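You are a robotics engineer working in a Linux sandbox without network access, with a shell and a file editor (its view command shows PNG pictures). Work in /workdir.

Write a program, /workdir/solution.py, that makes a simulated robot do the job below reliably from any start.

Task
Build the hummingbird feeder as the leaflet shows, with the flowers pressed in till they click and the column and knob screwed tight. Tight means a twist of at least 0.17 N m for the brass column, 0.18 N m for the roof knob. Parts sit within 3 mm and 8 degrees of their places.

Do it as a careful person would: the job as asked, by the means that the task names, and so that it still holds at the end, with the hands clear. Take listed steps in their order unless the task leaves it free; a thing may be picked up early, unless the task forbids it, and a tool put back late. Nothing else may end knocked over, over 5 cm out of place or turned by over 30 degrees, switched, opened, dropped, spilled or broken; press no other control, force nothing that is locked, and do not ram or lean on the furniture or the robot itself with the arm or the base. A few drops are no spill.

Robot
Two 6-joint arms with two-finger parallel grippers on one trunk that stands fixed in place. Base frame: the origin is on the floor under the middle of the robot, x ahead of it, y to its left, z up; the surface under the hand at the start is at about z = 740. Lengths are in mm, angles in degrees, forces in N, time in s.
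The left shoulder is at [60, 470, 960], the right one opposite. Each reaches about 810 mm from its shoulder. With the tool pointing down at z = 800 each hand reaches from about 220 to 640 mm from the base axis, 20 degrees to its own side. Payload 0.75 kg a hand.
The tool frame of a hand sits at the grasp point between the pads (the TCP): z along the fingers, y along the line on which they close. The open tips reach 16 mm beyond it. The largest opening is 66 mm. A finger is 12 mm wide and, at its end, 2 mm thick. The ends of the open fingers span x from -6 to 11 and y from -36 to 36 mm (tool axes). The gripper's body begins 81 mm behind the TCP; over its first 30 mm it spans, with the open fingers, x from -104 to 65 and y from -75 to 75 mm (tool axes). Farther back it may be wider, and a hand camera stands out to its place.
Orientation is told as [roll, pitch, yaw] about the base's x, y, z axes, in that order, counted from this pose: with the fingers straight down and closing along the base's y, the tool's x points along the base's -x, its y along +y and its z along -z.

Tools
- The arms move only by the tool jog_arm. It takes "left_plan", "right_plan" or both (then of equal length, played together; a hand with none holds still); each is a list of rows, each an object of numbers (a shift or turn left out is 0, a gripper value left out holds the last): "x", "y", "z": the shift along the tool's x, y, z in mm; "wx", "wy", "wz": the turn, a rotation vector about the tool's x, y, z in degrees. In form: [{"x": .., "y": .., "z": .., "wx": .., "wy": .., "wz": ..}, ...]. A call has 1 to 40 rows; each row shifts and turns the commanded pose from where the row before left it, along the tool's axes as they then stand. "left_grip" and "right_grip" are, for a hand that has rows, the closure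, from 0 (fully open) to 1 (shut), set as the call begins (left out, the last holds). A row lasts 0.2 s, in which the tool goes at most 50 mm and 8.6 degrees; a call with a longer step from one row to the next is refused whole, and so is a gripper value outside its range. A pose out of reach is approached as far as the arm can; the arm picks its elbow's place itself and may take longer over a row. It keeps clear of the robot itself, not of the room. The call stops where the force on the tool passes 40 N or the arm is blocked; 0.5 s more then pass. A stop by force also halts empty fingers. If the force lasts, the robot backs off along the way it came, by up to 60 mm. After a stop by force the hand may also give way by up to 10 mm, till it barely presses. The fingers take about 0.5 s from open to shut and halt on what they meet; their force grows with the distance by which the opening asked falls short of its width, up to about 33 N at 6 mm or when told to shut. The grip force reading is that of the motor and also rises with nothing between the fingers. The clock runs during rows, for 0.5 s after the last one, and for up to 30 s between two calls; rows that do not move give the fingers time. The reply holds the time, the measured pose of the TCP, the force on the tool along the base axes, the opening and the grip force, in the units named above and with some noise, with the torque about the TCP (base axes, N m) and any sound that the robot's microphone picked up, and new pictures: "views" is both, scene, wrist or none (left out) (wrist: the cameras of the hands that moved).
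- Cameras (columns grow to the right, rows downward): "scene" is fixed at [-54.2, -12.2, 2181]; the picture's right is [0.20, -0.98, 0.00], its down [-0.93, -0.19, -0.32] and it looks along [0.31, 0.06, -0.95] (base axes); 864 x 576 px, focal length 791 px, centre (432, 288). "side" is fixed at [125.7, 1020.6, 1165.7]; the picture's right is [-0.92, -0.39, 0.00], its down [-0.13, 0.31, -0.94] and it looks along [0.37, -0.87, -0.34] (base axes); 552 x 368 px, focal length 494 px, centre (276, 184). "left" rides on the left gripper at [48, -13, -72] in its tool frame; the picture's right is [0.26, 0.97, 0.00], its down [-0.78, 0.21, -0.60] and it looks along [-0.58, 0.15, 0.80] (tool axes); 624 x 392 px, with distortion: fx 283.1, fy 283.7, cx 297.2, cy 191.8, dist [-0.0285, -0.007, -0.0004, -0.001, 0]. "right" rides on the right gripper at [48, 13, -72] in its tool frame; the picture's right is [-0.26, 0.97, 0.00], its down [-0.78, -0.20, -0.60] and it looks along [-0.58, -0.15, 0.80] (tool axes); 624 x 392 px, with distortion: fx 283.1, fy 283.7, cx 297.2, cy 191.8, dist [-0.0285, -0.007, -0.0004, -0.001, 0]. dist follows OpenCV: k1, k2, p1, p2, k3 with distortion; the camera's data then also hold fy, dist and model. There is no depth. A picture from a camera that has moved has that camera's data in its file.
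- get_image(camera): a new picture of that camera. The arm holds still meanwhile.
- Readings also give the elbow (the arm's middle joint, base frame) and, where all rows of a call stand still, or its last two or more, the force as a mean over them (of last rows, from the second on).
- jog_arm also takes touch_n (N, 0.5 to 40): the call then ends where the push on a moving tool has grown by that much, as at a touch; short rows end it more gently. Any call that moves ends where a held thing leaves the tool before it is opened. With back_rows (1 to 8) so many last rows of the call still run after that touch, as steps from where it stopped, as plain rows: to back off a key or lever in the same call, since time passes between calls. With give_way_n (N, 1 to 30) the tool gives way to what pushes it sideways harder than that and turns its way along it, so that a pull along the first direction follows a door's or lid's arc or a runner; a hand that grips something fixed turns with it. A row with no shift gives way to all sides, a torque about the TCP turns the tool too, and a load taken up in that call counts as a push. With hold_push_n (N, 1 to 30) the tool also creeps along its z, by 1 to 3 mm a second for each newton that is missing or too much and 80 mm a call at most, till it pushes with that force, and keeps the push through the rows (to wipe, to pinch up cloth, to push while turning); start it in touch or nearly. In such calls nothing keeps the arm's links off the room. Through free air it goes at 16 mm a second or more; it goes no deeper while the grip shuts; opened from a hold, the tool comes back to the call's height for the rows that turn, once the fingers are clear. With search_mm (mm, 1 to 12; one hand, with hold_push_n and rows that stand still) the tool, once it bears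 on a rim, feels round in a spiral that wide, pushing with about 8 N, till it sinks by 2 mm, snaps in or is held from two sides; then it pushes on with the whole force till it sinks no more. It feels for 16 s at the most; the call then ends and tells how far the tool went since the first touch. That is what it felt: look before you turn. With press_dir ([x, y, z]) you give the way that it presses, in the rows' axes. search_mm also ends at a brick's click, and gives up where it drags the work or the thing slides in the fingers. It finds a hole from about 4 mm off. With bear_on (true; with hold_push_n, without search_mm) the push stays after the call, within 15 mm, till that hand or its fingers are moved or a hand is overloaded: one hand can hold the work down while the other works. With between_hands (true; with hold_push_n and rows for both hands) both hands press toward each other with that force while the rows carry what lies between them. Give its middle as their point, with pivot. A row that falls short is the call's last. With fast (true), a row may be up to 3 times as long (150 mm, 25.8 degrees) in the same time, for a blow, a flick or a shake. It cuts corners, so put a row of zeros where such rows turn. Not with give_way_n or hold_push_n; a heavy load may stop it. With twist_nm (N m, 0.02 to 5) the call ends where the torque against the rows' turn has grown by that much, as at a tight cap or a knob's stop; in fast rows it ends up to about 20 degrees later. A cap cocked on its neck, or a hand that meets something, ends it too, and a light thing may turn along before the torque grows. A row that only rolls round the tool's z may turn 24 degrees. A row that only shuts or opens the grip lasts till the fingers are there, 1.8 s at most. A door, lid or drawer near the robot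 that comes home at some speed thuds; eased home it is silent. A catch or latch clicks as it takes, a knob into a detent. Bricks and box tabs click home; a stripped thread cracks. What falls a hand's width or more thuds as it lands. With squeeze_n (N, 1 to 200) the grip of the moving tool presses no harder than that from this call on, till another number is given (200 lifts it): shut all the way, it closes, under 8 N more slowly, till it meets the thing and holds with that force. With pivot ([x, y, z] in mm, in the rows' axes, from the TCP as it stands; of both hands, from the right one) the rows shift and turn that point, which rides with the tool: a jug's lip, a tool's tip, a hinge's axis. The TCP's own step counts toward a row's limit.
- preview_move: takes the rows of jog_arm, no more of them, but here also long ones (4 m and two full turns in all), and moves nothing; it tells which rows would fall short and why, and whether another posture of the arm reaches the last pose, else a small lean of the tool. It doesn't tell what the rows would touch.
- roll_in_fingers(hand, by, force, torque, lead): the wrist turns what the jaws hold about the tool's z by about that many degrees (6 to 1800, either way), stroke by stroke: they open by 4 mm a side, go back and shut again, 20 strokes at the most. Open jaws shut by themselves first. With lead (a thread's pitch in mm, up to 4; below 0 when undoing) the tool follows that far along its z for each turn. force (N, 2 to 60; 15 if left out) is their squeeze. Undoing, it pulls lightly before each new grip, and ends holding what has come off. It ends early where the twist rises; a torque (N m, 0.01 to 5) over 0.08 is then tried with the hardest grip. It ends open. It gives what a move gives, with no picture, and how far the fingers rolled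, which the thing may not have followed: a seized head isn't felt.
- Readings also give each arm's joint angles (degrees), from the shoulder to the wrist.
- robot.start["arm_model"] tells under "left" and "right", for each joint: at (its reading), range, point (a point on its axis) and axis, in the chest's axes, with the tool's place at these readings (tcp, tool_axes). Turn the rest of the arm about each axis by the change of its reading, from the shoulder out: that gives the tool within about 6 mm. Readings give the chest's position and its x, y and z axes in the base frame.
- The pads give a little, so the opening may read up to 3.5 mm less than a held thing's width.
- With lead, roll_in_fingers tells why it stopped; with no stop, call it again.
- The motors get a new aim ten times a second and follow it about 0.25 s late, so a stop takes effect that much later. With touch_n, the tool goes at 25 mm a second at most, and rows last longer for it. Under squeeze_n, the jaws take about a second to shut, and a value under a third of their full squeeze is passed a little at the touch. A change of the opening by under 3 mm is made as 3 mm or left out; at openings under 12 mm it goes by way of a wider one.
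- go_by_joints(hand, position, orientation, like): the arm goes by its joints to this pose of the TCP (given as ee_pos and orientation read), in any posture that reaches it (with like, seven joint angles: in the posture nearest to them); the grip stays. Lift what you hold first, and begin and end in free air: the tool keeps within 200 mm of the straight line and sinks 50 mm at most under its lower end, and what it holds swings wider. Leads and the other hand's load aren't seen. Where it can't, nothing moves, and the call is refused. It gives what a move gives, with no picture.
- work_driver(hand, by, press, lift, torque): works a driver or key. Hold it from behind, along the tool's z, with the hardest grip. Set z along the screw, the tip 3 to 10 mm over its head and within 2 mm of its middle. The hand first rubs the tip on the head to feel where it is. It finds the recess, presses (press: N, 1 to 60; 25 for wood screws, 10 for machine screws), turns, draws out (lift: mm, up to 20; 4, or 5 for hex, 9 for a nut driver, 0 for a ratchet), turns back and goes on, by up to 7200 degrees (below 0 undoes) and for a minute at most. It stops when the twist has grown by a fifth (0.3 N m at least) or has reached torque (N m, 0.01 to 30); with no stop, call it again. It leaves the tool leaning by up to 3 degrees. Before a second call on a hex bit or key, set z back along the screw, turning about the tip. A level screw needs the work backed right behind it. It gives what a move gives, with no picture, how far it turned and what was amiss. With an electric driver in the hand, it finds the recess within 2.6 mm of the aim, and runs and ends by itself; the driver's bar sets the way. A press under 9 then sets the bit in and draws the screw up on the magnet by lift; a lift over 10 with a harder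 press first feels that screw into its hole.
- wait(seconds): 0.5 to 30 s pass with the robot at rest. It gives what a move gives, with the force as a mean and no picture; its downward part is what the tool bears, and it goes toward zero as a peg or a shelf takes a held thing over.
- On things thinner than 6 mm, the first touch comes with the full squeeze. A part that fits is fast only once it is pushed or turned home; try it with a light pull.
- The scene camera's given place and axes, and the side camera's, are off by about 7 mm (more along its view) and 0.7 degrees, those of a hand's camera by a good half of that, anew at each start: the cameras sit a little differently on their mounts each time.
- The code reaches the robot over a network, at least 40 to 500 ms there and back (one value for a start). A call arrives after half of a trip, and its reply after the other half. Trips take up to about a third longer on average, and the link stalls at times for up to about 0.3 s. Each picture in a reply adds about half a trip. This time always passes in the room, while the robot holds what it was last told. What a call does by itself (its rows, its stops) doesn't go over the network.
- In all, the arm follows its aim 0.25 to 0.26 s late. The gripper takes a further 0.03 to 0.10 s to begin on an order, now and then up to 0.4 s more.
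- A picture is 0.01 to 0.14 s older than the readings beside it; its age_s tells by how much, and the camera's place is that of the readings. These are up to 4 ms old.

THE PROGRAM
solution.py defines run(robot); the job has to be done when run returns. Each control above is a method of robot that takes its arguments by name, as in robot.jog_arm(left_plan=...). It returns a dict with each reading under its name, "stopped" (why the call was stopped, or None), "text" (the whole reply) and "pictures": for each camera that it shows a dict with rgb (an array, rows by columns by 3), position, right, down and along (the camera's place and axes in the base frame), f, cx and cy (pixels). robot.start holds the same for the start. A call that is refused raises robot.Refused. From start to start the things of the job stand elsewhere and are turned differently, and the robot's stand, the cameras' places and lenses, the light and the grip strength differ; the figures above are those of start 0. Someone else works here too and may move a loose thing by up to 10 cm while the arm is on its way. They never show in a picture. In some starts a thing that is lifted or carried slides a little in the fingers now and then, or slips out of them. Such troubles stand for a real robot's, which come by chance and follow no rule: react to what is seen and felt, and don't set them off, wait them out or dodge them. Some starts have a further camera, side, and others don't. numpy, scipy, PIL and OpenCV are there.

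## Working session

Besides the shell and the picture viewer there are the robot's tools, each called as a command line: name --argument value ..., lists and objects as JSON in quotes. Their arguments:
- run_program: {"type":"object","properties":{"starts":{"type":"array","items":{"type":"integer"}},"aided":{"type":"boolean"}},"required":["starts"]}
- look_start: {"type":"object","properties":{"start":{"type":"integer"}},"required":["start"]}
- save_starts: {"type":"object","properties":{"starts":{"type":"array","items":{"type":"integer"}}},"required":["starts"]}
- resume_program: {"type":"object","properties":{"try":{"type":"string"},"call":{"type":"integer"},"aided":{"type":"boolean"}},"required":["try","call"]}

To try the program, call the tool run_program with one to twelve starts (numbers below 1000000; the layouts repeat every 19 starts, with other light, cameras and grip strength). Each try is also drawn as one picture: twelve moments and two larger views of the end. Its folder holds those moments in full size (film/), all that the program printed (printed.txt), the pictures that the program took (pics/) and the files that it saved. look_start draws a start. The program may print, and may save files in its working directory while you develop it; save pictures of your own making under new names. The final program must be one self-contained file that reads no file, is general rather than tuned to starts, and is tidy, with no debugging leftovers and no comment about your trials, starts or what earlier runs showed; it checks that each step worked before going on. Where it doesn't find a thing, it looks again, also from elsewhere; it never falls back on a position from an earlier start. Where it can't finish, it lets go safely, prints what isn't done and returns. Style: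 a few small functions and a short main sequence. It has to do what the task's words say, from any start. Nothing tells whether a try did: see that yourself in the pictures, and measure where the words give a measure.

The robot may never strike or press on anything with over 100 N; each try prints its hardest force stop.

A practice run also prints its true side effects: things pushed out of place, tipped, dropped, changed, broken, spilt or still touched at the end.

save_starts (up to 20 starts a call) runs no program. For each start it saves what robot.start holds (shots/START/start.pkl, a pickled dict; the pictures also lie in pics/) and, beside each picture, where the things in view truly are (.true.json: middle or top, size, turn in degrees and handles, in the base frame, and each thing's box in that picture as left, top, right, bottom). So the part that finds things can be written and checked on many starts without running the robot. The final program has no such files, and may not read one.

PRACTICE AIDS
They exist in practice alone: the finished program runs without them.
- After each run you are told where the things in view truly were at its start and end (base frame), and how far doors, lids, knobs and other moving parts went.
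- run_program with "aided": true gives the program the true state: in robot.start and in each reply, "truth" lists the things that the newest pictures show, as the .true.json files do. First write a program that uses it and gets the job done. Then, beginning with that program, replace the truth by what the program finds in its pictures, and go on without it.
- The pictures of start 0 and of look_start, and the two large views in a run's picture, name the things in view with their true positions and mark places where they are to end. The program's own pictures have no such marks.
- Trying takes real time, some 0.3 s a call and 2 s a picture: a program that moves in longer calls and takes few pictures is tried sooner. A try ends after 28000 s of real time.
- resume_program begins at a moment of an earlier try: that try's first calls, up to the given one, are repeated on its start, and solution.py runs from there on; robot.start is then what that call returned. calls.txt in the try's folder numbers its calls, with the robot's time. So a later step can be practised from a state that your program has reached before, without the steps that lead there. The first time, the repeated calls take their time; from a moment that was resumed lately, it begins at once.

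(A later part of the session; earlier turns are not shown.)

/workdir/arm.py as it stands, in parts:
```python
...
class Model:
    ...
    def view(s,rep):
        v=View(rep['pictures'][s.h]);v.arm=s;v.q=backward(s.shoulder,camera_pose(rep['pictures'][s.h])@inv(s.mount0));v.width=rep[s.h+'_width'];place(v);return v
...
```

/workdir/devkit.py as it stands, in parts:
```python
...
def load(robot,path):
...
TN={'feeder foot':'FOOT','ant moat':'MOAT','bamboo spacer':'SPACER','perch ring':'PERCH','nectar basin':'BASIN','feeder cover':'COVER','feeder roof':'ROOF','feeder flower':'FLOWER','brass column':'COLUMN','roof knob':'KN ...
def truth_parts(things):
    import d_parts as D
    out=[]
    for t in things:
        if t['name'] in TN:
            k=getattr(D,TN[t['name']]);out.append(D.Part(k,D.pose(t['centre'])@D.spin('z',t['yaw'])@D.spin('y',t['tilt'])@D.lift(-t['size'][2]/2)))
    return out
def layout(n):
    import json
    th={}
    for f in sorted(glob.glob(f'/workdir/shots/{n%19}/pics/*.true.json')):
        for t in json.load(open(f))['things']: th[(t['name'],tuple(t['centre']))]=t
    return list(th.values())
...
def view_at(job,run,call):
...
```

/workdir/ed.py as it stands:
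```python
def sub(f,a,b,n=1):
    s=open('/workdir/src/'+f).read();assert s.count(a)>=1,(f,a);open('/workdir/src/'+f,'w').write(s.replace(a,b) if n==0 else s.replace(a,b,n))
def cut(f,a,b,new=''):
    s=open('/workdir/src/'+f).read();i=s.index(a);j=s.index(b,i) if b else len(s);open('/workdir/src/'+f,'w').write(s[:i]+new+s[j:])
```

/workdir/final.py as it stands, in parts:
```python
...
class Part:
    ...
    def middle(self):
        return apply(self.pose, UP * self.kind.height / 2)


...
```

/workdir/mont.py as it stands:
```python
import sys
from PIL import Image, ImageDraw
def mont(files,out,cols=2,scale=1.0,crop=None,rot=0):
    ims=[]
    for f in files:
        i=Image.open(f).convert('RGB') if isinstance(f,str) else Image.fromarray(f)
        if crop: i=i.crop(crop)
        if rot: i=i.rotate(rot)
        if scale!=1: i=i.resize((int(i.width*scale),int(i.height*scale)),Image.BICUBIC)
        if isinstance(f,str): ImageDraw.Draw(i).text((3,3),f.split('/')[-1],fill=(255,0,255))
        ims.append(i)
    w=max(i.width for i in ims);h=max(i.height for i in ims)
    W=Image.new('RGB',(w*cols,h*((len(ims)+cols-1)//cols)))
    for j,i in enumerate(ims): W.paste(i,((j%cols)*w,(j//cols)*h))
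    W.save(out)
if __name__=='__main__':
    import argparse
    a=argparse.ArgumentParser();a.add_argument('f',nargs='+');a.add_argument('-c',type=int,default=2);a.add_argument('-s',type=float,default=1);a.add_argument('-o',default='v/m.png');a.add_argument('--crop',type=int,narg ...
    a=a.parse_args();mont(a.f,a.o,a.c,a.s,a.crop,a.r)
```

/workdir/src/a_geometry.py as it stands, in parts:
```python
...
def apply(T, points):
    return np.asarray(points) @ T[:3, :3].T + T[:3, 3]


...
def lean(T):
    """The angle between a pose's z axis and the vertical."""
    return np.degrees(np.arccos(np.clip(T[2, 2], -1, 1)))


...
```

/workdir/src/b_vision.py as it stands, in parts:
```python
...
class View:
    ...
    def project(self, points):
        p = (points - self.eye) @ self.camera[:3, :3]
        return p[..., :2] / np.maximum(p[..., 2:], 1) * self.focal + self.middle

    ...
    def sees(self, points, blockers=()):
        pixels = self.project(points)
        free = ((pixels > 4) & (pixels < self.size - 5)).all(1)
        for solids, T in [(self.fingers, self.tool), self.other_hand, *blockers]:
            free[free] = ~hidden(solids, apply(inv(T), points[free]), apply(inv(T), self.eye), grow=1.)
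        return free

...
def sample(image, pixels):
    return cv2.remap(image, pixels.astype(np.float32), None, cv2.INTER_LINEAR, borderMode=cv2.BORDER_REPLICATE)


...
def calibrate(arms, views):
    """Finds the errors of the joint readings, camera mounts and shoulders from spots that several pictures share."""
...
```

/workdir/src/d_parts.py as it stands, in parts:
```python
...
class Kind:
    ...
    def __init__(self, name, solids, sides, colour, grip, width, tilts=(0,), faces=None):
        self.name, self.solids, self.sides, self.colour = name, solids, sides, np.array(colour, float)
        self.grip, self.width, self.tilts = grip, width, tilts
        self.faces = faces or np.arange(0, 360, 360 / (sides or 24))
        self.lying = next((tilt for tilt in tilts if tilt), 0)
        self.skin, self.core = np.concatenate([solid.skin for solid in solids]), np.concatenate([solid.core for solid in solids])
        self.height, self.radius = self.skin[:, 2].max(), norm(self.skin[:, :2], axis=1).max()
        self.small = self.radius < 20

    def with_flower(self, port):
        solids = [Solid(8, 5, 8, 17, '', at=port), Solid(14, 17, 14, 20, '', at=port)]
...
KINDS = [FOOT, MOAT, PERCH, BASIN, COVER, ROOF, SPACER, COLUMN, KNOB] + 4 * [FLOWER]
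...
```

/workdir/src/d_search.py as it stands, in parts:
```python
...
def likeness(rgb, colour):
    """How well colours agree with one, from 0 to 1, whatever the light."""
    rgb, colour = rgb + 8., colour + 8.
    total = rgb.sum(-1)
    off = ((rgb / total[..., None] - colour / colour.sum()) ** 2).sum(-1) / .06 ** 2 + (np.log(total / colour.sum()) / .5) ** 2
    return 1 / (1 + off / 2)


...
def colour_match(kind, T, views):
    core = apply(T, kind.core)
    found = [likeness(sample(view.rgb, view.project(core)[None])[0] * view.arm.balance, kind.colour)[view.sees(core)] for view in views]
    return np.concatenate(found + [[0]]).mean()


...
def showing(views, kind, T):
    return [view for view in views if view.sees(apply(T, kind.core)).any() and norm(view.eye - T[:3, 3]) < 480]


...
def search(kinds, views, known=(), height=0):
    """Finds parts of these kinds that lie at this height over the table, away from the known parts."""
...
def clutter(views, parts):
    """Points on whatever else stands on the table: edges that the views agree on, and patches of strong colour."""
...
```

```bash
cd /workdir; cat src/h_build.py; cat build.py; cat dev.py; cat exp.py; cat devkit.py
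```

```text
from g_steps import *  # BUILD


# ---------------------------------------------------------------- the steps of the leaflet

PITCH = 1.25
TIGHT = .36  # N m as read, of which the wrist's friction takes a part


def look_round(job):
    for offset in (0, 20, -15):
        views = job.survey(offset)
        if calibrate(job.arms, views) and job.take_stock(views):
            job.views = views  # DEV
            return
    raise Trouble('not all parts were found')


def place_foot(job):
    """Clears a site at which a hand can screw from straight above, and slides the foot there with all that is on it."""
    job.site = building_site(job)
    for part in job.beside():
        if not job.covered() and leeway(job, part.kind, part.middle()[:2], job.site[None]) < 0:
            goals = sum(rests(job, part, [part.kind.lying * (lean(part.pose) > 25)]), [])
            set_down(job, *fetch(job, part, goals, 35))
    for _ in range(5):
        if job.on_site():
            return
        slide(job)
    raise Trouble('the foot is not at its site')


def put_on(job, kind, level, entries=(STUD, POST)):
    """Lowers a part with a hole to its level, past the heights at which it meets a stud or the post."""
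    part = job.next_part(kind)
    arm, seat = insert(job, part, job.foot, turned(lift(level), 4 * (kind.sides == 4)), [round(entry - level) for entry in entries])
    T = job.foot.pose @ seat @ inv(arm.hold)
    T, height = pose([*arm.miss(T)[:2], 0]) @ T, arm.miss(T)[2]
    body = apply(inv(arm.hold), BODY)
    low = max(1, STUD + 6 - level - body[norm(body[:, :2], axis=1) < 20, 2].min(initial=999))
    for height in np.linspace(height, low, 2 + int(abs(height - low) / 25))[1:]:
        arm.move(lift(height) @ T, step=5)
    print('  lowered', round(low), arm.miss(T), arm.force())  # DEV
    release(arm)
    job.add(part, level, [arm.look(), arm.other.look()])


def press_in(job, port):
    """Presses a flower into a port of the cover until it clicks."""
    part, cover = job.next_part(FLOWER), job.built[-1]
    arm, seat = insert(job, part, cover, turned(pose([*port, -7]), 0), [12])
    resting, T = arm.aim, arm.tool()
    try:
        for _ in range(14):
            if not arm.clicks:
                check_width(arm)
                arm.press(3.5)
                print('   press', arm.miss(T)[:3], arm.force())  # DEV
    finally:
        if arm.clicks:
            job.loose.remove(part)
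            job.flowers.append(seat)
            cover.kind = cover.kind.with_flower(port)
    arm.steer(resting)
    release(arm)
    if not arm.clicks:
        raise Trouble('the flower does not click')


def wound_back(arm, part):
    """The tool's pose on a part's axis from which the wrist has half a turn ahead of it."""
    grasps = [F @ part.grasp(0) @ pose([PAD[0, 3], 0, 0]) for F in facets(part.kind, part.pose)]
    return min(grasps, key=lambda T: abs(arm.solve(T, USUAL)[5] + 90))


def tighten(arm):
    """Turns on in small steps with the hardest grip; tells whether it is tight. The whole feeder may turn before TIGHT is read."""
    arm.grip(0)
    twists = [0, 0, 0]
    while len(twists) < 36 and np.mean(twists[-3:]) < TIGHT:
        arm.roll(3)
        twists.append(arm.twist())
    print('   tighten', np.round(twists[3:], 2))  # DEV
    return len(twists) < 36 or np.mean(twists[-6:]) > .75 * TIGHT


def screw_down(job, level):
    """Screws the topmost part down to its level, half a turn at a time, and tightens it."""
    part, snug = job.built[-1], False
    arm = min(job.arms, key=lambda arm: norm(part.pose[:2, 3] - arm.shoulder[:2]))
    reach_for(job, arm, part, wound_back(arm, part))
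    for _ in range(24):
        start, tight = arm.q[5], snug and tighten(arm)
        if not snug:
            arm.grip(0, squeeze=12)
            arm.roll(180, twist_nm=.12)
        print('   stroke', (arm.q[5] - start).round(), (arm.tool() @ lift(8))[:3, 3] - part.pose[:3, 3], arm.width, arm.twist().round(2))  # DEV
        snug = bool(arm.reply['stopped']) or arm.twist() > .15
        part.level = max(level, part.level - PITCH * (arm.q[5] - start) / 360)
        arm.grip(part.width + 11)
        if tight:
            withdraw(arm)
            part.level = level
            return job.check_top([arm.look()] + job.look_at(arm.other, part.middle(), 120, [45, 55]))
        arm.roll(-90 - arm.q[5])
        job.track_turned([arm.look()])
        arm.settle(wound_back(arm, part), 1, 2, tries=4)
    raise Trouble(f'the {part.kind.name} does not get tight')


STEPS = [('foot', place_foot), ('ant moat', put_on, MOAT, 18), ('spacer', put_on, SPACER, 52), ('perch ring', put_on, PERCH, 86),
         ('basin', put_on, BASIN, 106), ('cover', put_on, COVER, 134), *[('flower', press_in, port) for port in PORTS],
         ('column', put_on, COLUMN, 160, [STUD]), ('screwing the column', screw_down, 154), ('roof', put_on, ROOF, 192, [221]),
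         ('knob', put_on, KNOB, 233, [238]), ('screwing the knob', screw_down, 226)]


# ---------------------------------------------------------------- the main sequence

def back_off(job):
    """Takes both hands out of the way, letting go of what is in the feeder."""
    for arm in job.arms:
        if arm.load and (arm.load in job.built or arm.width < arm.load.width - 6 or job.engaged(arm.tool() @ arm.hold)):
            arm.load = None
        if not arm.load and arm.tool()[2, 3] < TABLE + 270:
            (release if arm.squeezing() else withdraw)(arm)
        arm.move(lift(np.clip(TABLE + 290 - arm.tool()[2, 3], 0, 60)) @ arm.tool(), step=10, opening=None if arm.load else OPEN)


def empty_hands(job):
    for arm in job.arms:
        if arm.load:
            job.park(arm.other)
            put_aside(job, arm)


def attempt(job, step, *details):
    """Does a step; after trouble, looks where things are now and tries again."""
    job.slot, loose = [], len(job.loose)
    for tries in range(7):
        try:
            if tries:
                back_off(job)
                job.find_feeder()
                empty_hands(job)
                if job.busy in job.loose:
                    job.find(job.busy)
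            if step is not place_foot and tries < 5 and job.badly_placed():
                place_foot(job)
            return step(job, *details)
        except MISHAPS as trouble:
            print('Trouble:', trouble)
            print('TROUBLE at call', job.robot.n, '' if isinstance(trouble, Trouble) else __import__('traceback').format_exc())  # DEV
            if len(job.loose) < loose:
                return attempt(job, back_off)
    raise Trouble('this step keeps going wrong')


def clear_hands(job):
    for _ in range(4):
        try:
            back_off(job)
            empty_hands(job)
            for arm in job.arms:
                job.park(arm)
            return
        except MISHAPS as trouble:
            print('Trouble:', trouble)


def run(robot):
    job, steps = Job(robot), list(STEPS)
    try:
        look_round(job)
        save(job, 'survey')  # DEV
        while steps:
            attempt(job, *steps[0][1:])
            steps.pop(0)
            save(job, len(STEPS) - len(steps))  # DEV
        print('The feeder is built.')
    except MISHAPS as trouble:
        print(f'Giving up, as {trouble}. Not done:', ', '.join(step[0] for step in steps))
    clear_hands(job)
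"""joins src/ into one file: python build.py [out]"""
import glob,re,sys
text=''
for f in sorted(glob.glob('/workdir/src/[a-h]_*.py')):
    text+=''.join(l for l in open(f) if not re.search(r'# (DEV|BUILD)\s*$',l))
open(sys.argv[1] if len(sys.argv)>1 else '/workdir/final.py','w').write(text)
print(text.count('\n'),'lines')
import sys
sys.path.insert(0,'/workdir')
from exp import *
def run(robot):
    quiet(lambda: h_build.run(Logged(robot)))
from devkit import *
from h_build import *
import h_build,contextlib,traceback
h_build.save=save
def tr(R,name): return [(t['centre'],t['yaw'],t['tilt']) for t in R.truth if name in t['name']]
def quiet(f):
    with open('log.txt','w',buffering=1) as o, contextlib.redirect_stdout(o):
        try: f()
        except Exception: traceback.print_exc(file=o)
    L=open('log.txt').read().split('\n')
    print(*[l[:110] for l in L if l.startswith(('Trouble','Giving','The feeder')) or 'Error' in l][-8:],sep='\n')
def go_on(robot,path,n=None):
    R=Logged(robot);job=load(R,path)
    for a in job.arms: a.read(robot.start)
    k=path.split('_')[-1][:-4];k=0 if k=='survey' else int(k)
    for i,step in list(enumerate(STEPS))[k:n]:
        attempt(job,*step[1:]);save(job,i+1)
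    clear_hands(job)
"""dev harness: logging robot wrapper, checkpoints, overlays"""
import sys,pickle,os,time,glob
sys.path.insert(0,'/workdir/src')
import numpy as np,cv2
np.set_printoptions(precision=2,suppress=True,linewidth=220)
CAP=1800
class Logged:
    def __init__(s,robot,n0=0):
        s._r=robot;s.start=robot.start;s.Refused=robot.Refused;s.n=n0;s.f=open('calls.log','w');s.truth=robot.start.get('truth');s.clock=robot.start['clock']
    def note(s,arm,rep):
        if arm.side+'_moment' in rep:
            with open('trace.txt','a') as f: print(s.n,int(arm.side=='left'),*arm.q,*arm.aim,*rep[arm.side+'_wrist_force'],*rep[arm.side+'_moment'],file=f)
    def remarks(s,rep):
        return ' / '.join(l for l in rep['text'].split('\n') if not l.startswith(('left_','right_','clock','chest','left joints','right joints','truth','stops so far')))
    def __getattr__(s,name):
        if name.startswith('_'): raise AttributeError(name)
        def f(**kw):
            if s.n>CAP: raise RuntimeError('call cap')
            s.n+=1;rep=getattr(s._r,name)(**kw);s.clock=rep.get('clock',s.clock)
            if rep.get('truth'): s.truth=rep['truth']
            h=kw.get('hand') or kw.get('camera') or ('left' if 'left_plan' in kw else 'right')
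            k={a:(len(b) if a.endswith('_plan') else b) for a,b in kw.items()}
            print(s.n,round(s.clock,1),name,k,'|',*[rep.get(h+x) for x in('_ee_pos','_orientation','_wrist_force','_moment','_width','_finger_force')],'|',rep.get('stopped'),s.remarks(rep),file=s.f,flush=True)
            return rep
        return f
def save(job,name):
    r=job.robot
    import d_parts as D
    class P(pickle.Pickler):
        def persistent_id(s,o): return 'robot' if o is r else o.name if type(o).__name__=='Kind' and o in D.KINDS else None
    for a in job.arms: a.reply={k:v for k,v in a.reply.items() if k!='pictures'}
    if name!='survey': job.views=None
    P(open(f'state_{name}.pkl','wb')).dump((r.n,job));print('== checkpoint',name,'call',r.n,'t',round(r.clock))
def load(robot,path):
    import d_parts as D
    KN={k.name:k for k in vars(D).values() if isinstance(k,D.Kind)}
    class U(pickle.Unpickler):
        def persistent_load(s,k): return robot if k=='robot' else KN[k]
    n,job=U(open(path,'rb')).load()
    if robot is not None: robot.n=n
    for v in list(getattr(job,'views',None) or [])+list(getattr(job,'shots',None) or []):
        if hasattr(v,'others'): v.other_hand=v.others[0]
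    for p in job.loose+job.built: p.handle=None
    for a in job.arms:
        if not hasattr(a,'balance'):
            import b_vision as B
            sv=job if getattr(job,'views',None) else None
            if sv is None:
                f=os.path.join(os.path.dirname(path),'state_survey.pkl');sv=U(open(f,'rb')).load()[1] if os.path.exists(f) else None
            a.balance=B.colour_balance([v for v in sv.views if v.arm.side==a.side]) if sv else np.ones(3,np.float32)
    return job
def overlay(view,items,name=None,scale=2):
    from a_geometry import apply
    im=cv2.resize(view.rgb,None,fx=scale,fy=scale,interpolation=cv2.INTER_CUBIC)
    for S,T in items:
        X,U,N=view.outline(S,T,[o for o in items if o[0] is not S])
        for u in U: cv2.circle(im,tuple((((u+.5)*scale-.5)*16).astype(int)),12,(0,255,255),-1,cv2.LINE_AA,4)
    if name: cv2.imwrite(name,im[...,::-1])
    return im
TN={'feeder foot':'FOOT','ant moat':'MOAT','bamboo spacer':'SPACER','perch ring':'PERCH','nectar basin':'BASIN','feeder cover':'COVER','feeder roof':'ROOF','feeder flower':'FLOWER','brass column':'COLUMN','roof knob':'KNOB'}
def truth_parts(things):
    import d_parts as D
    out=[]
    for t in things:
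        if t['name'] in TN:
            k=getattr(D,TN[t['name']]);out.append(D.Part(k,D.pose(t['centre'])@D.spin('z',t['yaw'])@D.spin('y',t['tilt'])@D.lift(-t['size'][2]/2)))
    return out
def layout(n):
    import json
    th={}
    for f in sorted(glob.glob(f'/workdir/shots/{n%19}/pics/*.true.json')):
        for t in json.load(open(f))['things']: th[(t['name'],tuple(t['centre']))]=t
    return list(th.values())
def picfile(run,call):
    """picture file of a get_image call of a run (call numbers of calls.log)"""
    calls=[int(l.split()[0]) for l in open(f'/workdir/runs/{run}/calls.log') if ' get_image ' in l]
    files=sorted((f for f in glob.glob(f'/workdir/runs/{run}/pics/*.png') if not os.path.basename(f).startswith('000')),key=lambda f:int(os.path.basename(f).split('_')[0]))
    return files[len(files)-len(calls)+calls.index(call)]
def reply_at(run,call):
    """q, width of both arms at a call"""
    q={}
    for l in open(f'/workdir/runs/{run}/trace.txt'):
        v=l.split()
        if int(v[0])<=call: q['left' if v[1]=='1' else 'right']=np.array(v[2:8],float)
    w={}
    for l in open(f'/workdir/runs/{run}/calls.log'):
        if int(l.split()[0])<=call and 'jog_arm' in l:
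            w['left' if 'left_plan' in l else 'right']=float(l.split('|')[1].split()[-2])
    return q,w
def view_at(job,run,call):
    import json,b_vision as B,c_arm as C
    f=picfile(run,call);p=json.load(open(f[:-3]+'json'));p['rgb']=cv2.imread(f)[...,::-1].copy()
    q,w=reply_at(run,call)
    for a in job.arms: a.q=q.get(a.side,a.q);a.width=w.get(a.side,a.width)
    arm=job.arms[0 if 'left' in f.split('/')[-1] else 1]
    v=B.View(arm,p)
    v.other_hand=(B.finger_lumps(arm.other.width)+[B.Lump(C.BODY)],arm.other.tool())
    return v
```

```bash
cd /workdir; for r in 046_start34 046_start25; do echo == $r; ls runs/$r; cat runs/$r/log.txt | head -30; echo; cat runs/$r/printed.txt | head; tail -5 runs/$r/calls.log | cut -c1-250; done; cat t42.py
```

```text
== 046_start34
calls.log
calls.txt
film
film.png
log.txt
pics
printed.txt
solution.py
trace.txt
calibration 3628 1423 671 0.131

34 95.8 get_image {'camera': 'right'} | None None None None None None | None taken
35 102.0 jog_arm {'right_plan': 27} | [388.9, -370.3, 969.4] [1.0, -21.4, -49.7] [0.0, -0.7, 1.8] [-0.02, 0.12, -0.06] 66.0 0.0 | None 
36 102.0 get_image {'camera': 'right'} | None None None None None None | None taken
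37 105.9 jog_arm {'right_plan': 16} | [317.4, -510.4, 1011.5] [1.5, 8.9, 4.2] [2.7, -0.5, -0.4] [-0.05, 0.01, 0.0] 66.0 0.1 | None 
38 105.9 get_image {'camera': 'right'} | None None None None None None | None taken
== 046_start25
calls.log
calls.txt
film
film.png
log.txt
pics
printed.txt
solution.py
trace.txt
calibration 3259 1344 753 0.122
calibration 3232 1228 597 0.115
calibration 3789 1598 936 0.114
Giving up, as not all parts were found. Not done: foot, ant moat, spacer, perch ring, basin, cover, flower, flower, flower, flower, column, screwing the column, roof, knob, screwing the knob

Giving up, as not all parts were found. Not done: foot, ant moat, spacer, perch ring, basin, cover, flower, fl
113 409.4 jog_arm {'right_plan': 16} | [333.4, -497.9, 1008.2] [2.5, 8.4, 9.9] [0.1, -0.4, -2.6] [0.0, -0.18, -0.02] 65.9 0.1 | None 
114 409.4 get_image {'camera': 'right'} | None None None None None None | None taken
115 440.9 jog_arm {'left_plan': 1, 'left_grip': 0.0} | [338.1, 420.9, 1027.5] [0.8, -3.3, -7.0] [0.8, -1.1, -2.6] [-0.03, -0.13, 0.0] 65.9 0.1 | None 
116 442.1 jog_arm {'right_plan': 2, 'right_grip': 0.0} | [332.7, -499.0, 1025.4] [2.7, 8.5, 9.9] [-0.4, 0.2, -3.4] [-0.07, -0.16, -0.02] 65.9 0.1 | None 
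117 444.5 jog_arm {'right_plan': 8} | [335.6, -424.6, 1022.2] [0.4, -1.1, 12.5] [4.0, 0.9, 2.5] [0.03, 0.17, 0.03] 65.9 0.1 | None 
# first survey of a run again
from devkit import *
from h_build import *
run=sys.argv[1];n=int(run.split('start')[1])
job=load(None,f'runs/{run}/state_survey.pkl')
for a in job.arms: a.errors=np.zeros(15)
calls=[int(l.split()[0]) for l in open(f'runs/{run}/calls.log') if ' get_image ' in l][:18]
V=[view_at(job,run,c) for c in calls]
calibrate(job.arms,V);print([a.balance for a in job.arms])
P=search(KINDS,V);print(len(P),[(p.kind.name,round(p.score,2)) for p in P])
if len(P)<13:
    for s,p in search.options: print(round(s,2),p.kind.name,p.middle().round(),round(lean(p.pose)),round(colour_match(p.kind,p.pose,V),2))
    print([(t['name'],t['centre']) for t in layout(n) if t['name'] in TN])
job.views=V;job.robot=None;save_=pickle.dump((V,),open(f'/tmp/V{n}.pkl','wb'))
```

```bash
cd /workdir; cat fn.sh lg.sh pv.py
```

```text
c () 
{ 
    awk -v a=$2 -v b=$3 '$1>=a&&$1<=b' runs/$1/calls.log | sed 's/jog_arm//; s/right_//g; s/left_//g; s/| None//; s/None //g; s/, .squeeze_n.: 200//' | cut -c1-${4:-200}
}
q () 
{ 
    awk -v a=$2 -v b=$3 '$1>=a&&$1<=b{printf "%s %s q:",$1,$2; for(i=3;i<=8;i++) printf " %.0f",$i; printf "  aim:"; for(i=9;i<=14;i++) printf " %.0f",$i; print ""}' runs/$1/trace.txt
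}
qq () 
{ 
    awk -v a=$2 -v b=$3 '$1>=a&&$1<=b{printf "%s %s q:",$1,$2; for(i=3;i<=8;i++) printf " %.2f",$i; printf "  lead:"; for(i=9;i<=14;i++) printf " %.2f",$i-$(i-6); printf "  F"; for(i=15;i<=17;i++) printf " %.0f",$i; print ""}' runs/$1/trace.txt
}
#!/bin/bash
# lg.sh run [before] : trouble context
grep -v -E "^   (press|stroke|drag)|^  track" runs/$1/log.txt | grep -B${2:-3} -E "^TROUBLE" | cut -c1-${3:-190} | head -${4:-40}
import sys
from devkit import *
from mont import mont
run=sys.argv[1];calls=[int(a) for a in sys.argv[2:]]
mont([picfile(run,c) for c in calls],'v/m.png',2 if len(calls)<5 else 3,1 if len(calls)<5 else .8)
```

```bash
cd /workdir; cat > t47.py <<'E'
# survey K of a run again, using another run's state as scaffold
from devkit import *
from h_build import *
import resource,json
run=sys.argv[1];n=int(run.split('start')[1]);K=int(sys.argv[2]) if len(sys.argv)>2 else 0
job=load(None,'runs/046_start21/state_survey.pkl')
calls=[int(l.split()[0]) for l in open(f'runs/{run}/calls.log') if ' get_image ' in l][18*K:18*K+18]
for a in job.arms: a.errors=np.zeros(15)
V=[view_at(job,run,c) for c in calls]
t=time.process_time()
calibrate(job.arms,V);print([a.balance for a in job.arms],time.process_time()-t,resource.getrusage(0).ru_maxrss/1e3)
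P=search(KINDS,V);print(len(P),[(p.kind.name,round(p.score,2)) for p in P],time.process_time()-t,resource.getrusage(0).ru_maxrss/1e3)
if len(P)<13:
    for s,p in search.options: print(round(s,2),p.kind.name,p.middle().round(),round(lean(p.pose)),round(colour_match(p.kind,p.pose,V),2))
    print([(t['name'],t['centre']) for t in layout(n) if t['name'] in TN])
else:
    C=clutter(V,P);print(len(C),time.process_time()-t,resource.getrusage(0).ru_maxrss/1e3)
for a in job.arms: a.robot=None
pickle.dump((V,[(p.kind.name,p.pose) for p in P]),open(f'/tmp/V{n}_{K}.pkl','wb'))
E
(timeout 500 python t47.py 046_start34 > /tmp/o34 2>&1 &  timeout 500 python t47.py 046_start25 > /tmp/o25 2>&1; wait); cat /tmp/o34 /tmp/o25; free -m; nproc
```

```text
calibration 3628 1419 672 0.13
[array([1.03, 0.98, 0.99], dtype=float32), array([1.08, 0.98, 0.93], dtype=float32)] 6.455684098 419.92
13 [('foot', np.float64(0.71)), ('ant moat', np.float64(0.78)), ('perch ring', np.float64(0.78)), ('basin', np.float64(0.83)), ('cover', np.float64(0.87)), ('roof', np.float64(0.79)), ('spacer', np.float64(0.86)), ('column', np.float64(0.85)), ('knob', np.float64(0.8)), ('flower', np.float64(0.77)), ('flower', np.float64(0.76)), ('flower', np.float64(0.75)), ('flower', np.float64(0.74))] 29.971339533000002 492.18
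12364 40.976710288 492.18
calibration 3260 1338 752 0.122
[array([0.99, 1.  , 1.01], dtype=float32), array([1.  , 1.02, 0.98], dtype=float32)] 6.505925231999999 419.976
12 [('foot', np.float64(0.67)), ('ant moat', np.float64(0.74)), ('perch ring', np.float64(0.74)), ('basin', np.float64(0.76)), ('cover', np.float64(0.87)), ('roof', np.float64(0.78)), ('spacer', np.float64(0.76)), ('column', np.float64(0.79)), ('knob', np.float64(0.66)), ('flower', np.float64(0.7)), ('flower', np.float64(0.62)), ('flower', np.float64(0.6))] 42.318929825 493.788
0.67 foot [485.  14. 823.] 1 0.63
0.74 ant moat [356. 150. 757.] 0 0.43
0.74 perch ring [467. 333. 749.] 0 0.6
0.76 basin [500. 162. 753.] 0 0.67
0.87 cover [ 491. -149.  749.] 0 0.58
0.78 roof [ 495. -316.  756.] 0 0.66
0.76 spacer [299. 254. 757.] 1 0.58
0.79 column [383. -87. 751.] 93 0.67
0.66 knob [ 297. -225.  754.] 2 0.42
0.7 flower [374.  20. 754.] 2 0.46
0.62 flower [293.   0. 753.] 2 0.36
0.6 flower [ 289. -104.  753.] 1 0.36
0.46 flower [ 297. -445.  752.] 4 0.26
0.38 flower [ 383. -561.  752.] 2 0.23
0.2 flower [ 489. -603.  758.] 61 0.45
0.35 flower [ 373. -272.  757.] 65 0.38
0.16 flower [ 455. -554.  748.] 67 0.16
0.36 flower [ 608. -537.  753.] 180 0.26
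0.2 flower [ 438. -544.  755.] 64 0.2
0.39 flower [ 374. -178.  758.] 68 0.37
0.32 flower [ 374. -227.  756.] 66 0.39
0.26 flower [ 352. -107.  756.] 65 0.43
0.32 flower [350. -84. 762.] 177 0.58
0.2 flower [ 446. -615.  749.] 66 0.33
0.17 flower [ 497. -570.  757.] 64 0.34
0.2 flower [ 496. -512.  748.] 65 0.42
0.29 flower [ 372. -132.  755.] 65 0.38
[('feeder foot', [489.0, 13.0, 824.0]), ('ant moat', [361.0, 149.0, 757.0]), ('bamboo spacer', [305.0, 253.0, 757.0]), ('perch ring', [473.0, 331.0, 750.0]), ('nectar basin', [504.0, 161.0, 754.0]), ('feeder cover', [495.0, -150.0, 750.0]), ('feeder roof', [498.0, -317.0, 757.0]), ('feeder flower', [300.0, -444.0, 753.0]), ('feeder flower', [379.0, 19.0, 753.0]), ('feeder flower', [297.0, -1.0, 753.0]), ('feeder flower', [294.0, -104.0, 753.0]), ('brass column', [388.0, -88.0, 751.0]), ('roof knob', [301.0, -225.0, 755.0])]
               total        used        free      shared  buff/cache   available
Mem:            3984         360        3147          13         716        3624
Swap:              0           0           0
2
```

View /workdir/v/m.png

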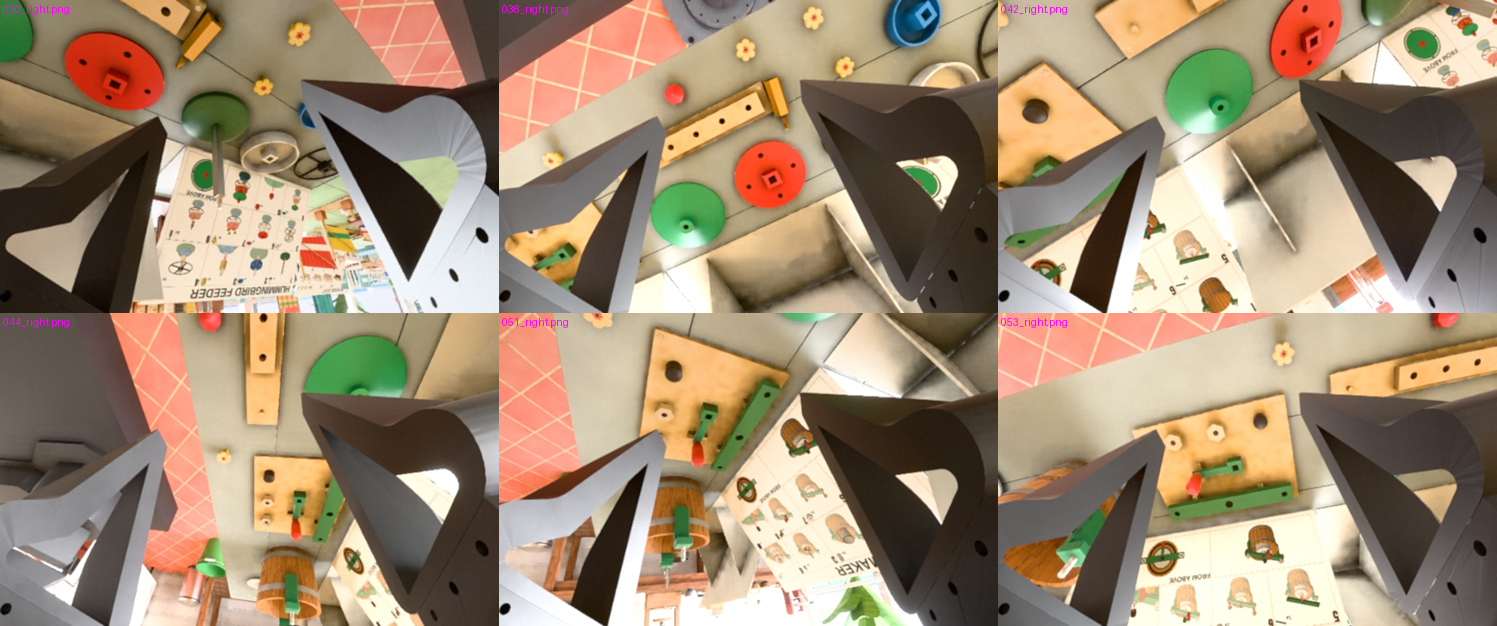

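```bash
cd /workdir; cat > t48.py <<'E'
from devkit import *
from h_build import *
rows=[]
for f in sorted(glob.glob('runs/04[456]_*/state_survey.pkl')):
    job=load(None,f);V=job.views;parts=job.built+job.loose
    for a in job.arms:
        vs=[v for v in V if v.arm is a]
        fing=np.mean([v.rgb[cv2.dilate(v.clear,np.ones((25,25)))==0].mean(0) for v in vs],0)
        for p in parts:
            for v in showing(vs,p.kind,p.pose):
                core=apply(p.pose,p.kind.core);c=(sample(v.rgb,v.project(core)[None])[0]*a.balance)[v.sees(core)]
                if len(c)>3: rows.append((f.split('/')[1],a.side,p.kind.name,c,fing,v.rgb[v.clear>0].mean(0)))
pickle.dump(rows,open('/tmp/cols.pkl','wb'))
E
python t48.py; cat > t49.py <<'E'
from devkit import *
from h_build import *
rows=pickle.load(open('/tmp/cols.pkl','rb'))
KN={k.name:k for k in KINDS}
keys=sorted({r[:2] for r in rows})
out=[]
for k in keys:
    rs=[r for r in rows if r[:2]==k]
    s='%s %s fing %3.0f all %3.0f'%(k[0][:3]+k[0][9:].rjust(3),k[1][0],rs[0][4].mean(),np.mean([r[5] for r in rs]))
    for n in ('flower','knob','column','spacer'):
        c=[r[3] for r in rs if r[2]==n]
        s+=' | '+('%3.0f %3.0f %3.0f  %.2f'%(*np.median(np.concatenate(c),0),likeness(np.concatenate(c),KN[n].colour).mean()) if c else ' '*17)
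    out.append((rs[0][4].mean(),s))
for _,s in sorted(out): print(s)
E
python t49.py
```

```text
044 19 l fing  63 all 110 | 205 151  49  0.72 |                   |                   | 118  90  25  0.73
046 28 l fing  65 all 115 | 206 152  12  0.58 | 153  34   6  0.67 |                   |                  
044 11 l fing  67 all 131 | 231 172  22  0.67 |                   |                   |                  
044  9 l fing  68 all 131 | 224 160  19  0.66 | 186  42  13  0.83 |                   |                  
045 26 l fing  68 all 123 | 232 169  22  0.66 |                   |                   | 134  99  25  0.69
044  8 l fing  71 all 123 | 233 172  54  0.76 |                   |                   | 220 166  67  0.70
046 30 l fing  71 all 122 | 210 145   8  0.47 |                   |                   |                  
044  6 l fing  71 all 126 | 232 171  64  0.64 |                   | 196 130   8  0.78 | 174 133  57  0.73
044 18 l fing  73 all 129 | 218 163  48  0.76 | 185  45  15  0.69 |                   | 143 110  39  0.72
045 35 l fing  74 all 139 | 239 177  45  0.72 |                   | 149 100   8  0.66 | 155 117  42  0.73
046 37 l fing  74 all 118 | 220 153   7  0.48 | 171  33   7  0.65 |                   | 126  92  21  0.60
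044 10 l fing  75 all 116 | 210 161  32  0.76 | 166  40  12  0.68 |                   | 161 126  41  0.75
044 13 l fing  75 all 107 | 200 142  14  0.57 |                   | 122  79   3  0.62 | 123  90  20  0.62
046 24 l fing  75 all 121 | 191 134  12  0.56 | 176  34   7  0.64 |                   | 130  90  21  0.57
046 41 l fing  76 all 115 | 192 144  18  0.63 |                   |                   | 123  91  21  0.70
044  6 r fing  76 all 126 | 232 177  78  0.49 | 229  65  52  0.51 | 168 107  10  0.76 |                  
046 28 r fing  76 all 109 | 211 153  23  0.69 | 165  36  13  0.86 | 149 102   3  0.74 | 133 100  26  0.79
044  8 r fing  77 all 124 | 225 176  75  0.52 | 195  48  25  0.77 | 153 110   4  0.83 |                  
045 21 l fing  77 all 126 | 200 167  32  0.65 |                   |                   | 153 114  32  0.63
045 24 l fing  78 all 125 |                   | 176  37  12  0.79 |                   | 130  91  19  0.53
044 33 l fing  78 all 139 | 244 185  73  0.59 |                   |                   | 187 144  57  0.66
045 22 l fing  79 all 129 | 212 156  41  0.72 |                   |                   | 144 109  36  0.83
046 39 l fing  79 all 127 | 226 163  21  0.65 | 193  48  18  0.84 |                   |                  
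044 15 l fing  79 all 130 | 224 166  14  0.56 |                   |                   | 127  97  21  0.60
045 32 l fing  79 all 127 | 226 161  26  0.69 |                   | 148  96   5  0.73 | 154 115  31  0.65
045 35 r fing  79 all 135 | 253 196  94  0.45 | 237  58  30  0.72 | 235 153  14  0.68 | 144 107  31  0.65
046 21 l fing  80 all 130 | 201 175  38  0.61 |                   |                   | 177 133  42  0.72
046 29 r fing  80 all 113 | 212 157  15  0.57 | 174  37  15  0.84 | 155 107   2  0.80 |                  
044  9 r fing  80 all 129 | 241 177  55  0.76 | 202  43  18  0.88 | 178 120   5  0.78 | 141 103  25  0.73
044 12 r fing  80 all 134 | 235 175  71  0.58 | 219  50  31  0.77 | 162 110   8  0.77 |                  
045 23 l fing  81 all 130 | 217 163  53  0.73 |                   | 154 106   7  0.92 | 151 112  34  0.70
044 17 l fing  81 all 139 |                   | 186  43  15  0.81 |                   | 136 104  28  0.66
045 36 r fing  81 all 133 | 237 181  84  0.47 | 212  48  26  0.85 | 194 132  13  0.72 | 124  92  21  0.55
045 26 r fing  82 all 135 | 235 183  92  0.44 | 216  58  33  0.68 | 222 151  19  0.66 | 157 121  43  0.71
044 11 r fing  82 all 127 | 233 174  67  0.62 | 202  50  20  0.72 | 150  99   9  0.71 | 149 113  35  0.76
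044 15 r fing  83 all 126 | 232 174  31  0.75 | 189  45  19  0.82 | 175 110   2  0.84 | 131 101  25  0.66
044 19 r fing  84 all 143 | 248 194  98  0.42 | 234  61  40  0.59 | 204 138   8  0.83 |                  
046 30 r fing  84 all 115 | 231 163  19  0.61 | 185  41  16  0.68 | 142  96   3  0.75 | 136  99  24  0.66
044 33 r fing  86 all 137 | 228 180 106  0.34 | 236  74  58  0.41 | 193 132  15  0.59 | 145 106  32  0.64
045 36 l fing  87 all 162 |                   | 248  68  38  0.59 |                   | 188 145  58  0.62
044 12 l fing  87 all 138 | 253 181  60  0.71 | 208  51  25  0.72 | 189 120   5  0.76 | 183 132  58  0.64
046 39 r fing  87 all 128 | 237 175  61  0.69 | 207  46  21  0.84 | 183 120   5  0.78 | 210 153  51  0.70
045 20 l fing  88 all 140 | 246 182  24  0.67 | 203  49  18  0.82 |                   | 144 103  24  0.72
045 24 r fing  88 all 119 | 226 157  13  0.52 | 195  38  15  0.80 | 163  96   3  0.76 | 125  93  21  0.66
044 10 r fing  89 all 116 | 228 171  16  0.57 | 186  41  16  0.85 | 173 112   3  0.85 |                  
044 18 r fing  89 all 144 | 251 203 104  0.37 | 247  70  49  0.50 | 211 136   4  0.82 | 143 106  26  0.69
045 22 r fing  90 all 128 | 211 160  65  0.54 | 213  56  37  0.63 | 173 117   6  0.76 | 145 111  43  0.68
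046 24 r fing  90 all 117 | 229 158  12  0.51 | 190  38  17  0.84 | 166  96   1  0.75 | 127  92  20  0.64
045 31 l fing  90 all 148 | 253 184  75  0.59 | 222  55  30  0.71 | 215 136  10  0.68 | 203 154  66  0.62
046 29 l fing  91 all 141 | 240 183  22  0.65 | 215  52  18  0.80 |                   | 202 161  60  0.72
045 32 r fing  91 all 125 | 242 178  55  0.68 | 235  58  32  0.69 | 201 128   4  0.79 | 132  99  25  0.64
046 37 r fing  91 all 116 | 230 162  11  0.50 | 190  39  16  0.78 | 128  79   1  0.67 | 117  86  15  0.58
045 20 r fing  92 all 124 | 224 167  56  0.65 | 196  43  21  0.84 | 176 112   2  0.78 | 202 148  54  0.72
045 23 r fing  92 all 143 | 236 184  86  0.47 | 222  65  45  0.51 | 224 148  10  0.80 | 153 117  35  0.66
046 41 r fing  94 all 133 | 241 181  39  0.68 | 226  56  32  0.72 | 192 127   5  0.78 | 170 135  43  0.65
045 21 r fing  97 all 142 | 240 181  69  0.63 | 244  59  34  0.70 | 175 114   3  0.83 | 164 126  46  0.72
046 21 r fing  97 all 143 | 241 183  66  0.61 | 235  58  36  0.69 | 190 126   3  0.84 | 151 118  43  0.83
046 45 l fing  97 all 145 | 244 183  51  0.76 |                   |                   | 154 114  31  0.69
044 13 r fing  98 all 124 | 238 172  38  0.74 | 204  49  20  0.84 | 183 111   2  0.81 | 134 100  27  0.67
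046 27 r fing  99 all 134 | 235 177  51  0.69 | 215  58  37  0.65 | 194 122   4  0.83 |                  
044 17 r fing 100 all 138 | 247 178  31  0.73 | 207  46  23  0.83 | 201 132   5  0.85 | 148 109  27  0.60
046 27 l fing 102 all 151 | 249 185  40  0.78 |                   |                   | 222 166  60  0.63
045 31 r fing 106 all 163 | 264 212  97  0.45 | 263  67  46  0.60 | 208 137  12  0.73 |                  
046 45 r fing 112 all 151 | 250 201 120  0.36 | 242  75  57  0.47 | 245 166  59  0.44 | 163 125  46  0.68
```

```bash
cd /workdir; cp -r src old/src_046; python - <<'E'
from ed import *
sub('d_search.py','''    found = [likeness(sample(view.rgb, view.project(core)[None])[0] * view.arm.balance, kind.colour)[view.sees(core)] for view in views]
    return np.concatenate(found + [[0]]).mean()''','''    seen = np.concatenate([(sample(view.rgb, view.project(core)[None])[0] * view.arm.balance)[view.sees(core)] for view in views] + [[UP]])
    return np.max([likeness(seen, kind.colour + sheen) for sheen in kind.sheens], 0).mean()''')
sub('d_parts.py','''        self.small = self.radius < 20
''','''        self.small = self.radius < 20
        self.sheens = (0, 25, 55) if colour[0] > 170 else (0,)  # the white that the bright, glossy parts may reflect
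''')
E
cat > t50.py <<'E'
from devkit import *
from h_build import *
files=sorted(glob.glob('runs/04[456]_*/state_survey.pkl'))[int(sys.argv[1])::2]
def report(name,V,n):
    P=search(KINDS,V);T=truth_parts(layout(n))
    good,bad=[],[]
    for s,p in search.options:
        d=min([norm((p.middle()-t.middle())[:2]) for t in T if t.kind is p.kind]+[999])
        (good if d<12 else bad).append((round(s,2),p.kind.name[:4]))
    print(name,len(P),'weak',sorted((round(p.score,2),p.kind.name[:4]) for p in P)[:3],'false',sorted(bad)[-3:],flush=True)
np.set_printoptions(legacy='1.25')
if sys.argv[1]=='0':
    V=pickle.load(open('/tmp/V25_0.pkl','rb'))[0];report('25',V,25)
for f in files:
    job=load(None,f);report(f.split('/')[1],job.views,int(f.split('start')[1].split('/')[0]))
E
(python t50.py 0 > /tmp/o0 2>&1 &  python t50.py 1 > /tmp/o1 2>&1 & ); sleep 1; for r in 046_start21; do grep -n -E "plan flower|press|TROUBLE|Trouble|checkpoint" runs/$r/log.txt | cut -c1-150 | sed -n 1,120p; done
```

```text
2:== checkpoint survey call 38 t 115
9:  plan flower left tilt 0 final [434. 250. 740.] cost 0 here 0
24:== checkpoint 1 call 106 t 246
37:== checkpoint 2 call 151 t 323
48:== checkpoint 3 call 191 t 393
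59:== checkpoint 4 call 231 t 463
70:== checkpoint 5 call 276 t 538
81:== checkpoint 6 call 315 t 604
82:  plan flower left tilt -10 final [444.  66. 873.] cost 9 here 0
88:   press [-0.31  0.67 -3.33] [0.3, -1.2, 4.1]
89:   press [-0.21  0.32 -3.75] [1.7, -1.3, 6.8]
90:   press [-0.61  0.19 -4.33] [-5.1, 5.1, 9.3]
91:   press [-0.86 -0.12 -4.73] [-2.2, 2.0, 11.4]
92:   press [-1.06 -0.22 -4.83] [-2.9, 0.9, 14.7]
93:   press [-1.16 -0.31 -5.03] [-1.6, 0.3, 17.9]
94:   press [-1.16 -0.3  -5.23] [3.3, -6.8, 21.6]
95:   press [-1.2  -0.3  -5.33] [-0.6, -1.4, 23.2]
96:   press [-1.4  -0.55 -5.63] [0.3, -1.1, 25.6]
97:   press [-1.4  -0.68 -6.63] [4.4, -5.4, 27.0]
98:== checkpoint 7 call 356 t 682
99:  plan flower left tilt -5 final [443. 126. 875.] cost 1 here 0
105:   press [-1.48  1.21 -3.48] [0.7, 0.3, 2.9]
106:   press [-1.29  1.02 -4.28] [-2.2, 1.4, 6.1]
107:   press [-1.19  1.12 -4.48] [3.3, -2.8, 9.4]
108:   press [-1.29  1.22 -4.78] [-1.7, 1.7, 10.2]
109:   press [-1.1   1.22 -5.28] [0.7, -1.0, 14.3]
110:   press [-1.1   1.22 -5.58] [-4.0, 3.5, 15.0]
111:   press [-0.8   0.51 -6.2 ] [3.3, -2.6, 18.7]
112:== checkpoint 8 call 400 t 765
113:  plan flower left tilt 30 final [380. 123. 875.] cost 7 here 0
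115:Trouble: something keeps the fingers from the flower
116:TROUBLE at call 411 
120:  plan flower left tilt 25 final [381. 121. 876.] cost 8 here 3
122:Trouble: something keeps the fingers from the flower
123:TROUBLE at call 445 
127:  plan flower left tilt 35 final [381. 121. 876.] cost 13 here 4
134:   press [ 0.38  1.13 -0.92] [1.8, -1.9, 3.0]
135:   press [ 0.37  1.63 -3.25] [6.8, -5.1, 3.9]
136:   press [ 0.44  1.17 -4.01] [6.6, -3.2, 7.9]
137:   press [ 0.43  1.25 -4.39] [6.9, -5.3, 11.6]
138:   press [ 0.09  1.63 -4.31] [3.8, -5.1, 13.4]
139:   press [-0.23  1.7  -4.71] [6.2, -4.7, 19.0]
140:   press [-0.17  1.32 -4.81] [11.3, -7.6, 17.2]
141:   press [-0.08  1.7  -5.39] [7.7, -7.3, 23.4]
142:   press [-0.15  1.6  -5.39] [10.7, -7.6, 22.8]
143:   press [-0.49  1.88 -5.67] [7.9, -6.3, 26.9]
144:   press [-0.6   1.87 -5.65] [12.4, -8.5, 29.1]
145:   press [-0.69  1.78 -5.96] [12.3, -8.8, 32.2]
146:   press [-0.84  1.96 -6.14] [13.0, -10.9, 36.1]
147:== checkpoint 9 call 513 t 1069
148:  plan flower right tilt 25 final [387.  61. 876.] cost 12 here 6
155:   press [-0.24 -0.22 -0.29] [5.4, 8.0, 1.4]
156:   press [-0.53 -1.53 -2.67] [6.6, 10.3, 2.4]
157:   press [-1.44 -2.58 -3.15] [-0.3, 0.8, 2.9]
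158:   press [-1.35 -2.48 -3.35] [0.2, 1.7, 5.4]
159:   press [-1.18 -2.34 -3.86] [2.3, 3.5, 8.9]
160:   press [-1.22 -2.12 -4.06] [2.0, 6.1, 11.6]
161:   press [-1.76 -2.63 -4.44] [1.9, 3.8, 13.6]
162:   press [-1.8  -2.19 -5.85] [5.4, 10.7, 17.9]
163:== checkpoint 10 call 553 t 1145
173:== checkpoint 11 call 583 t 1208
198:== checkpoint 12 call 677 t 1367
208:== checkpoint 13 call 713 t 1441
219:== checkpoint 14 call 740 t 1498
250:== checkpoint 15 call 879 t 1722
```

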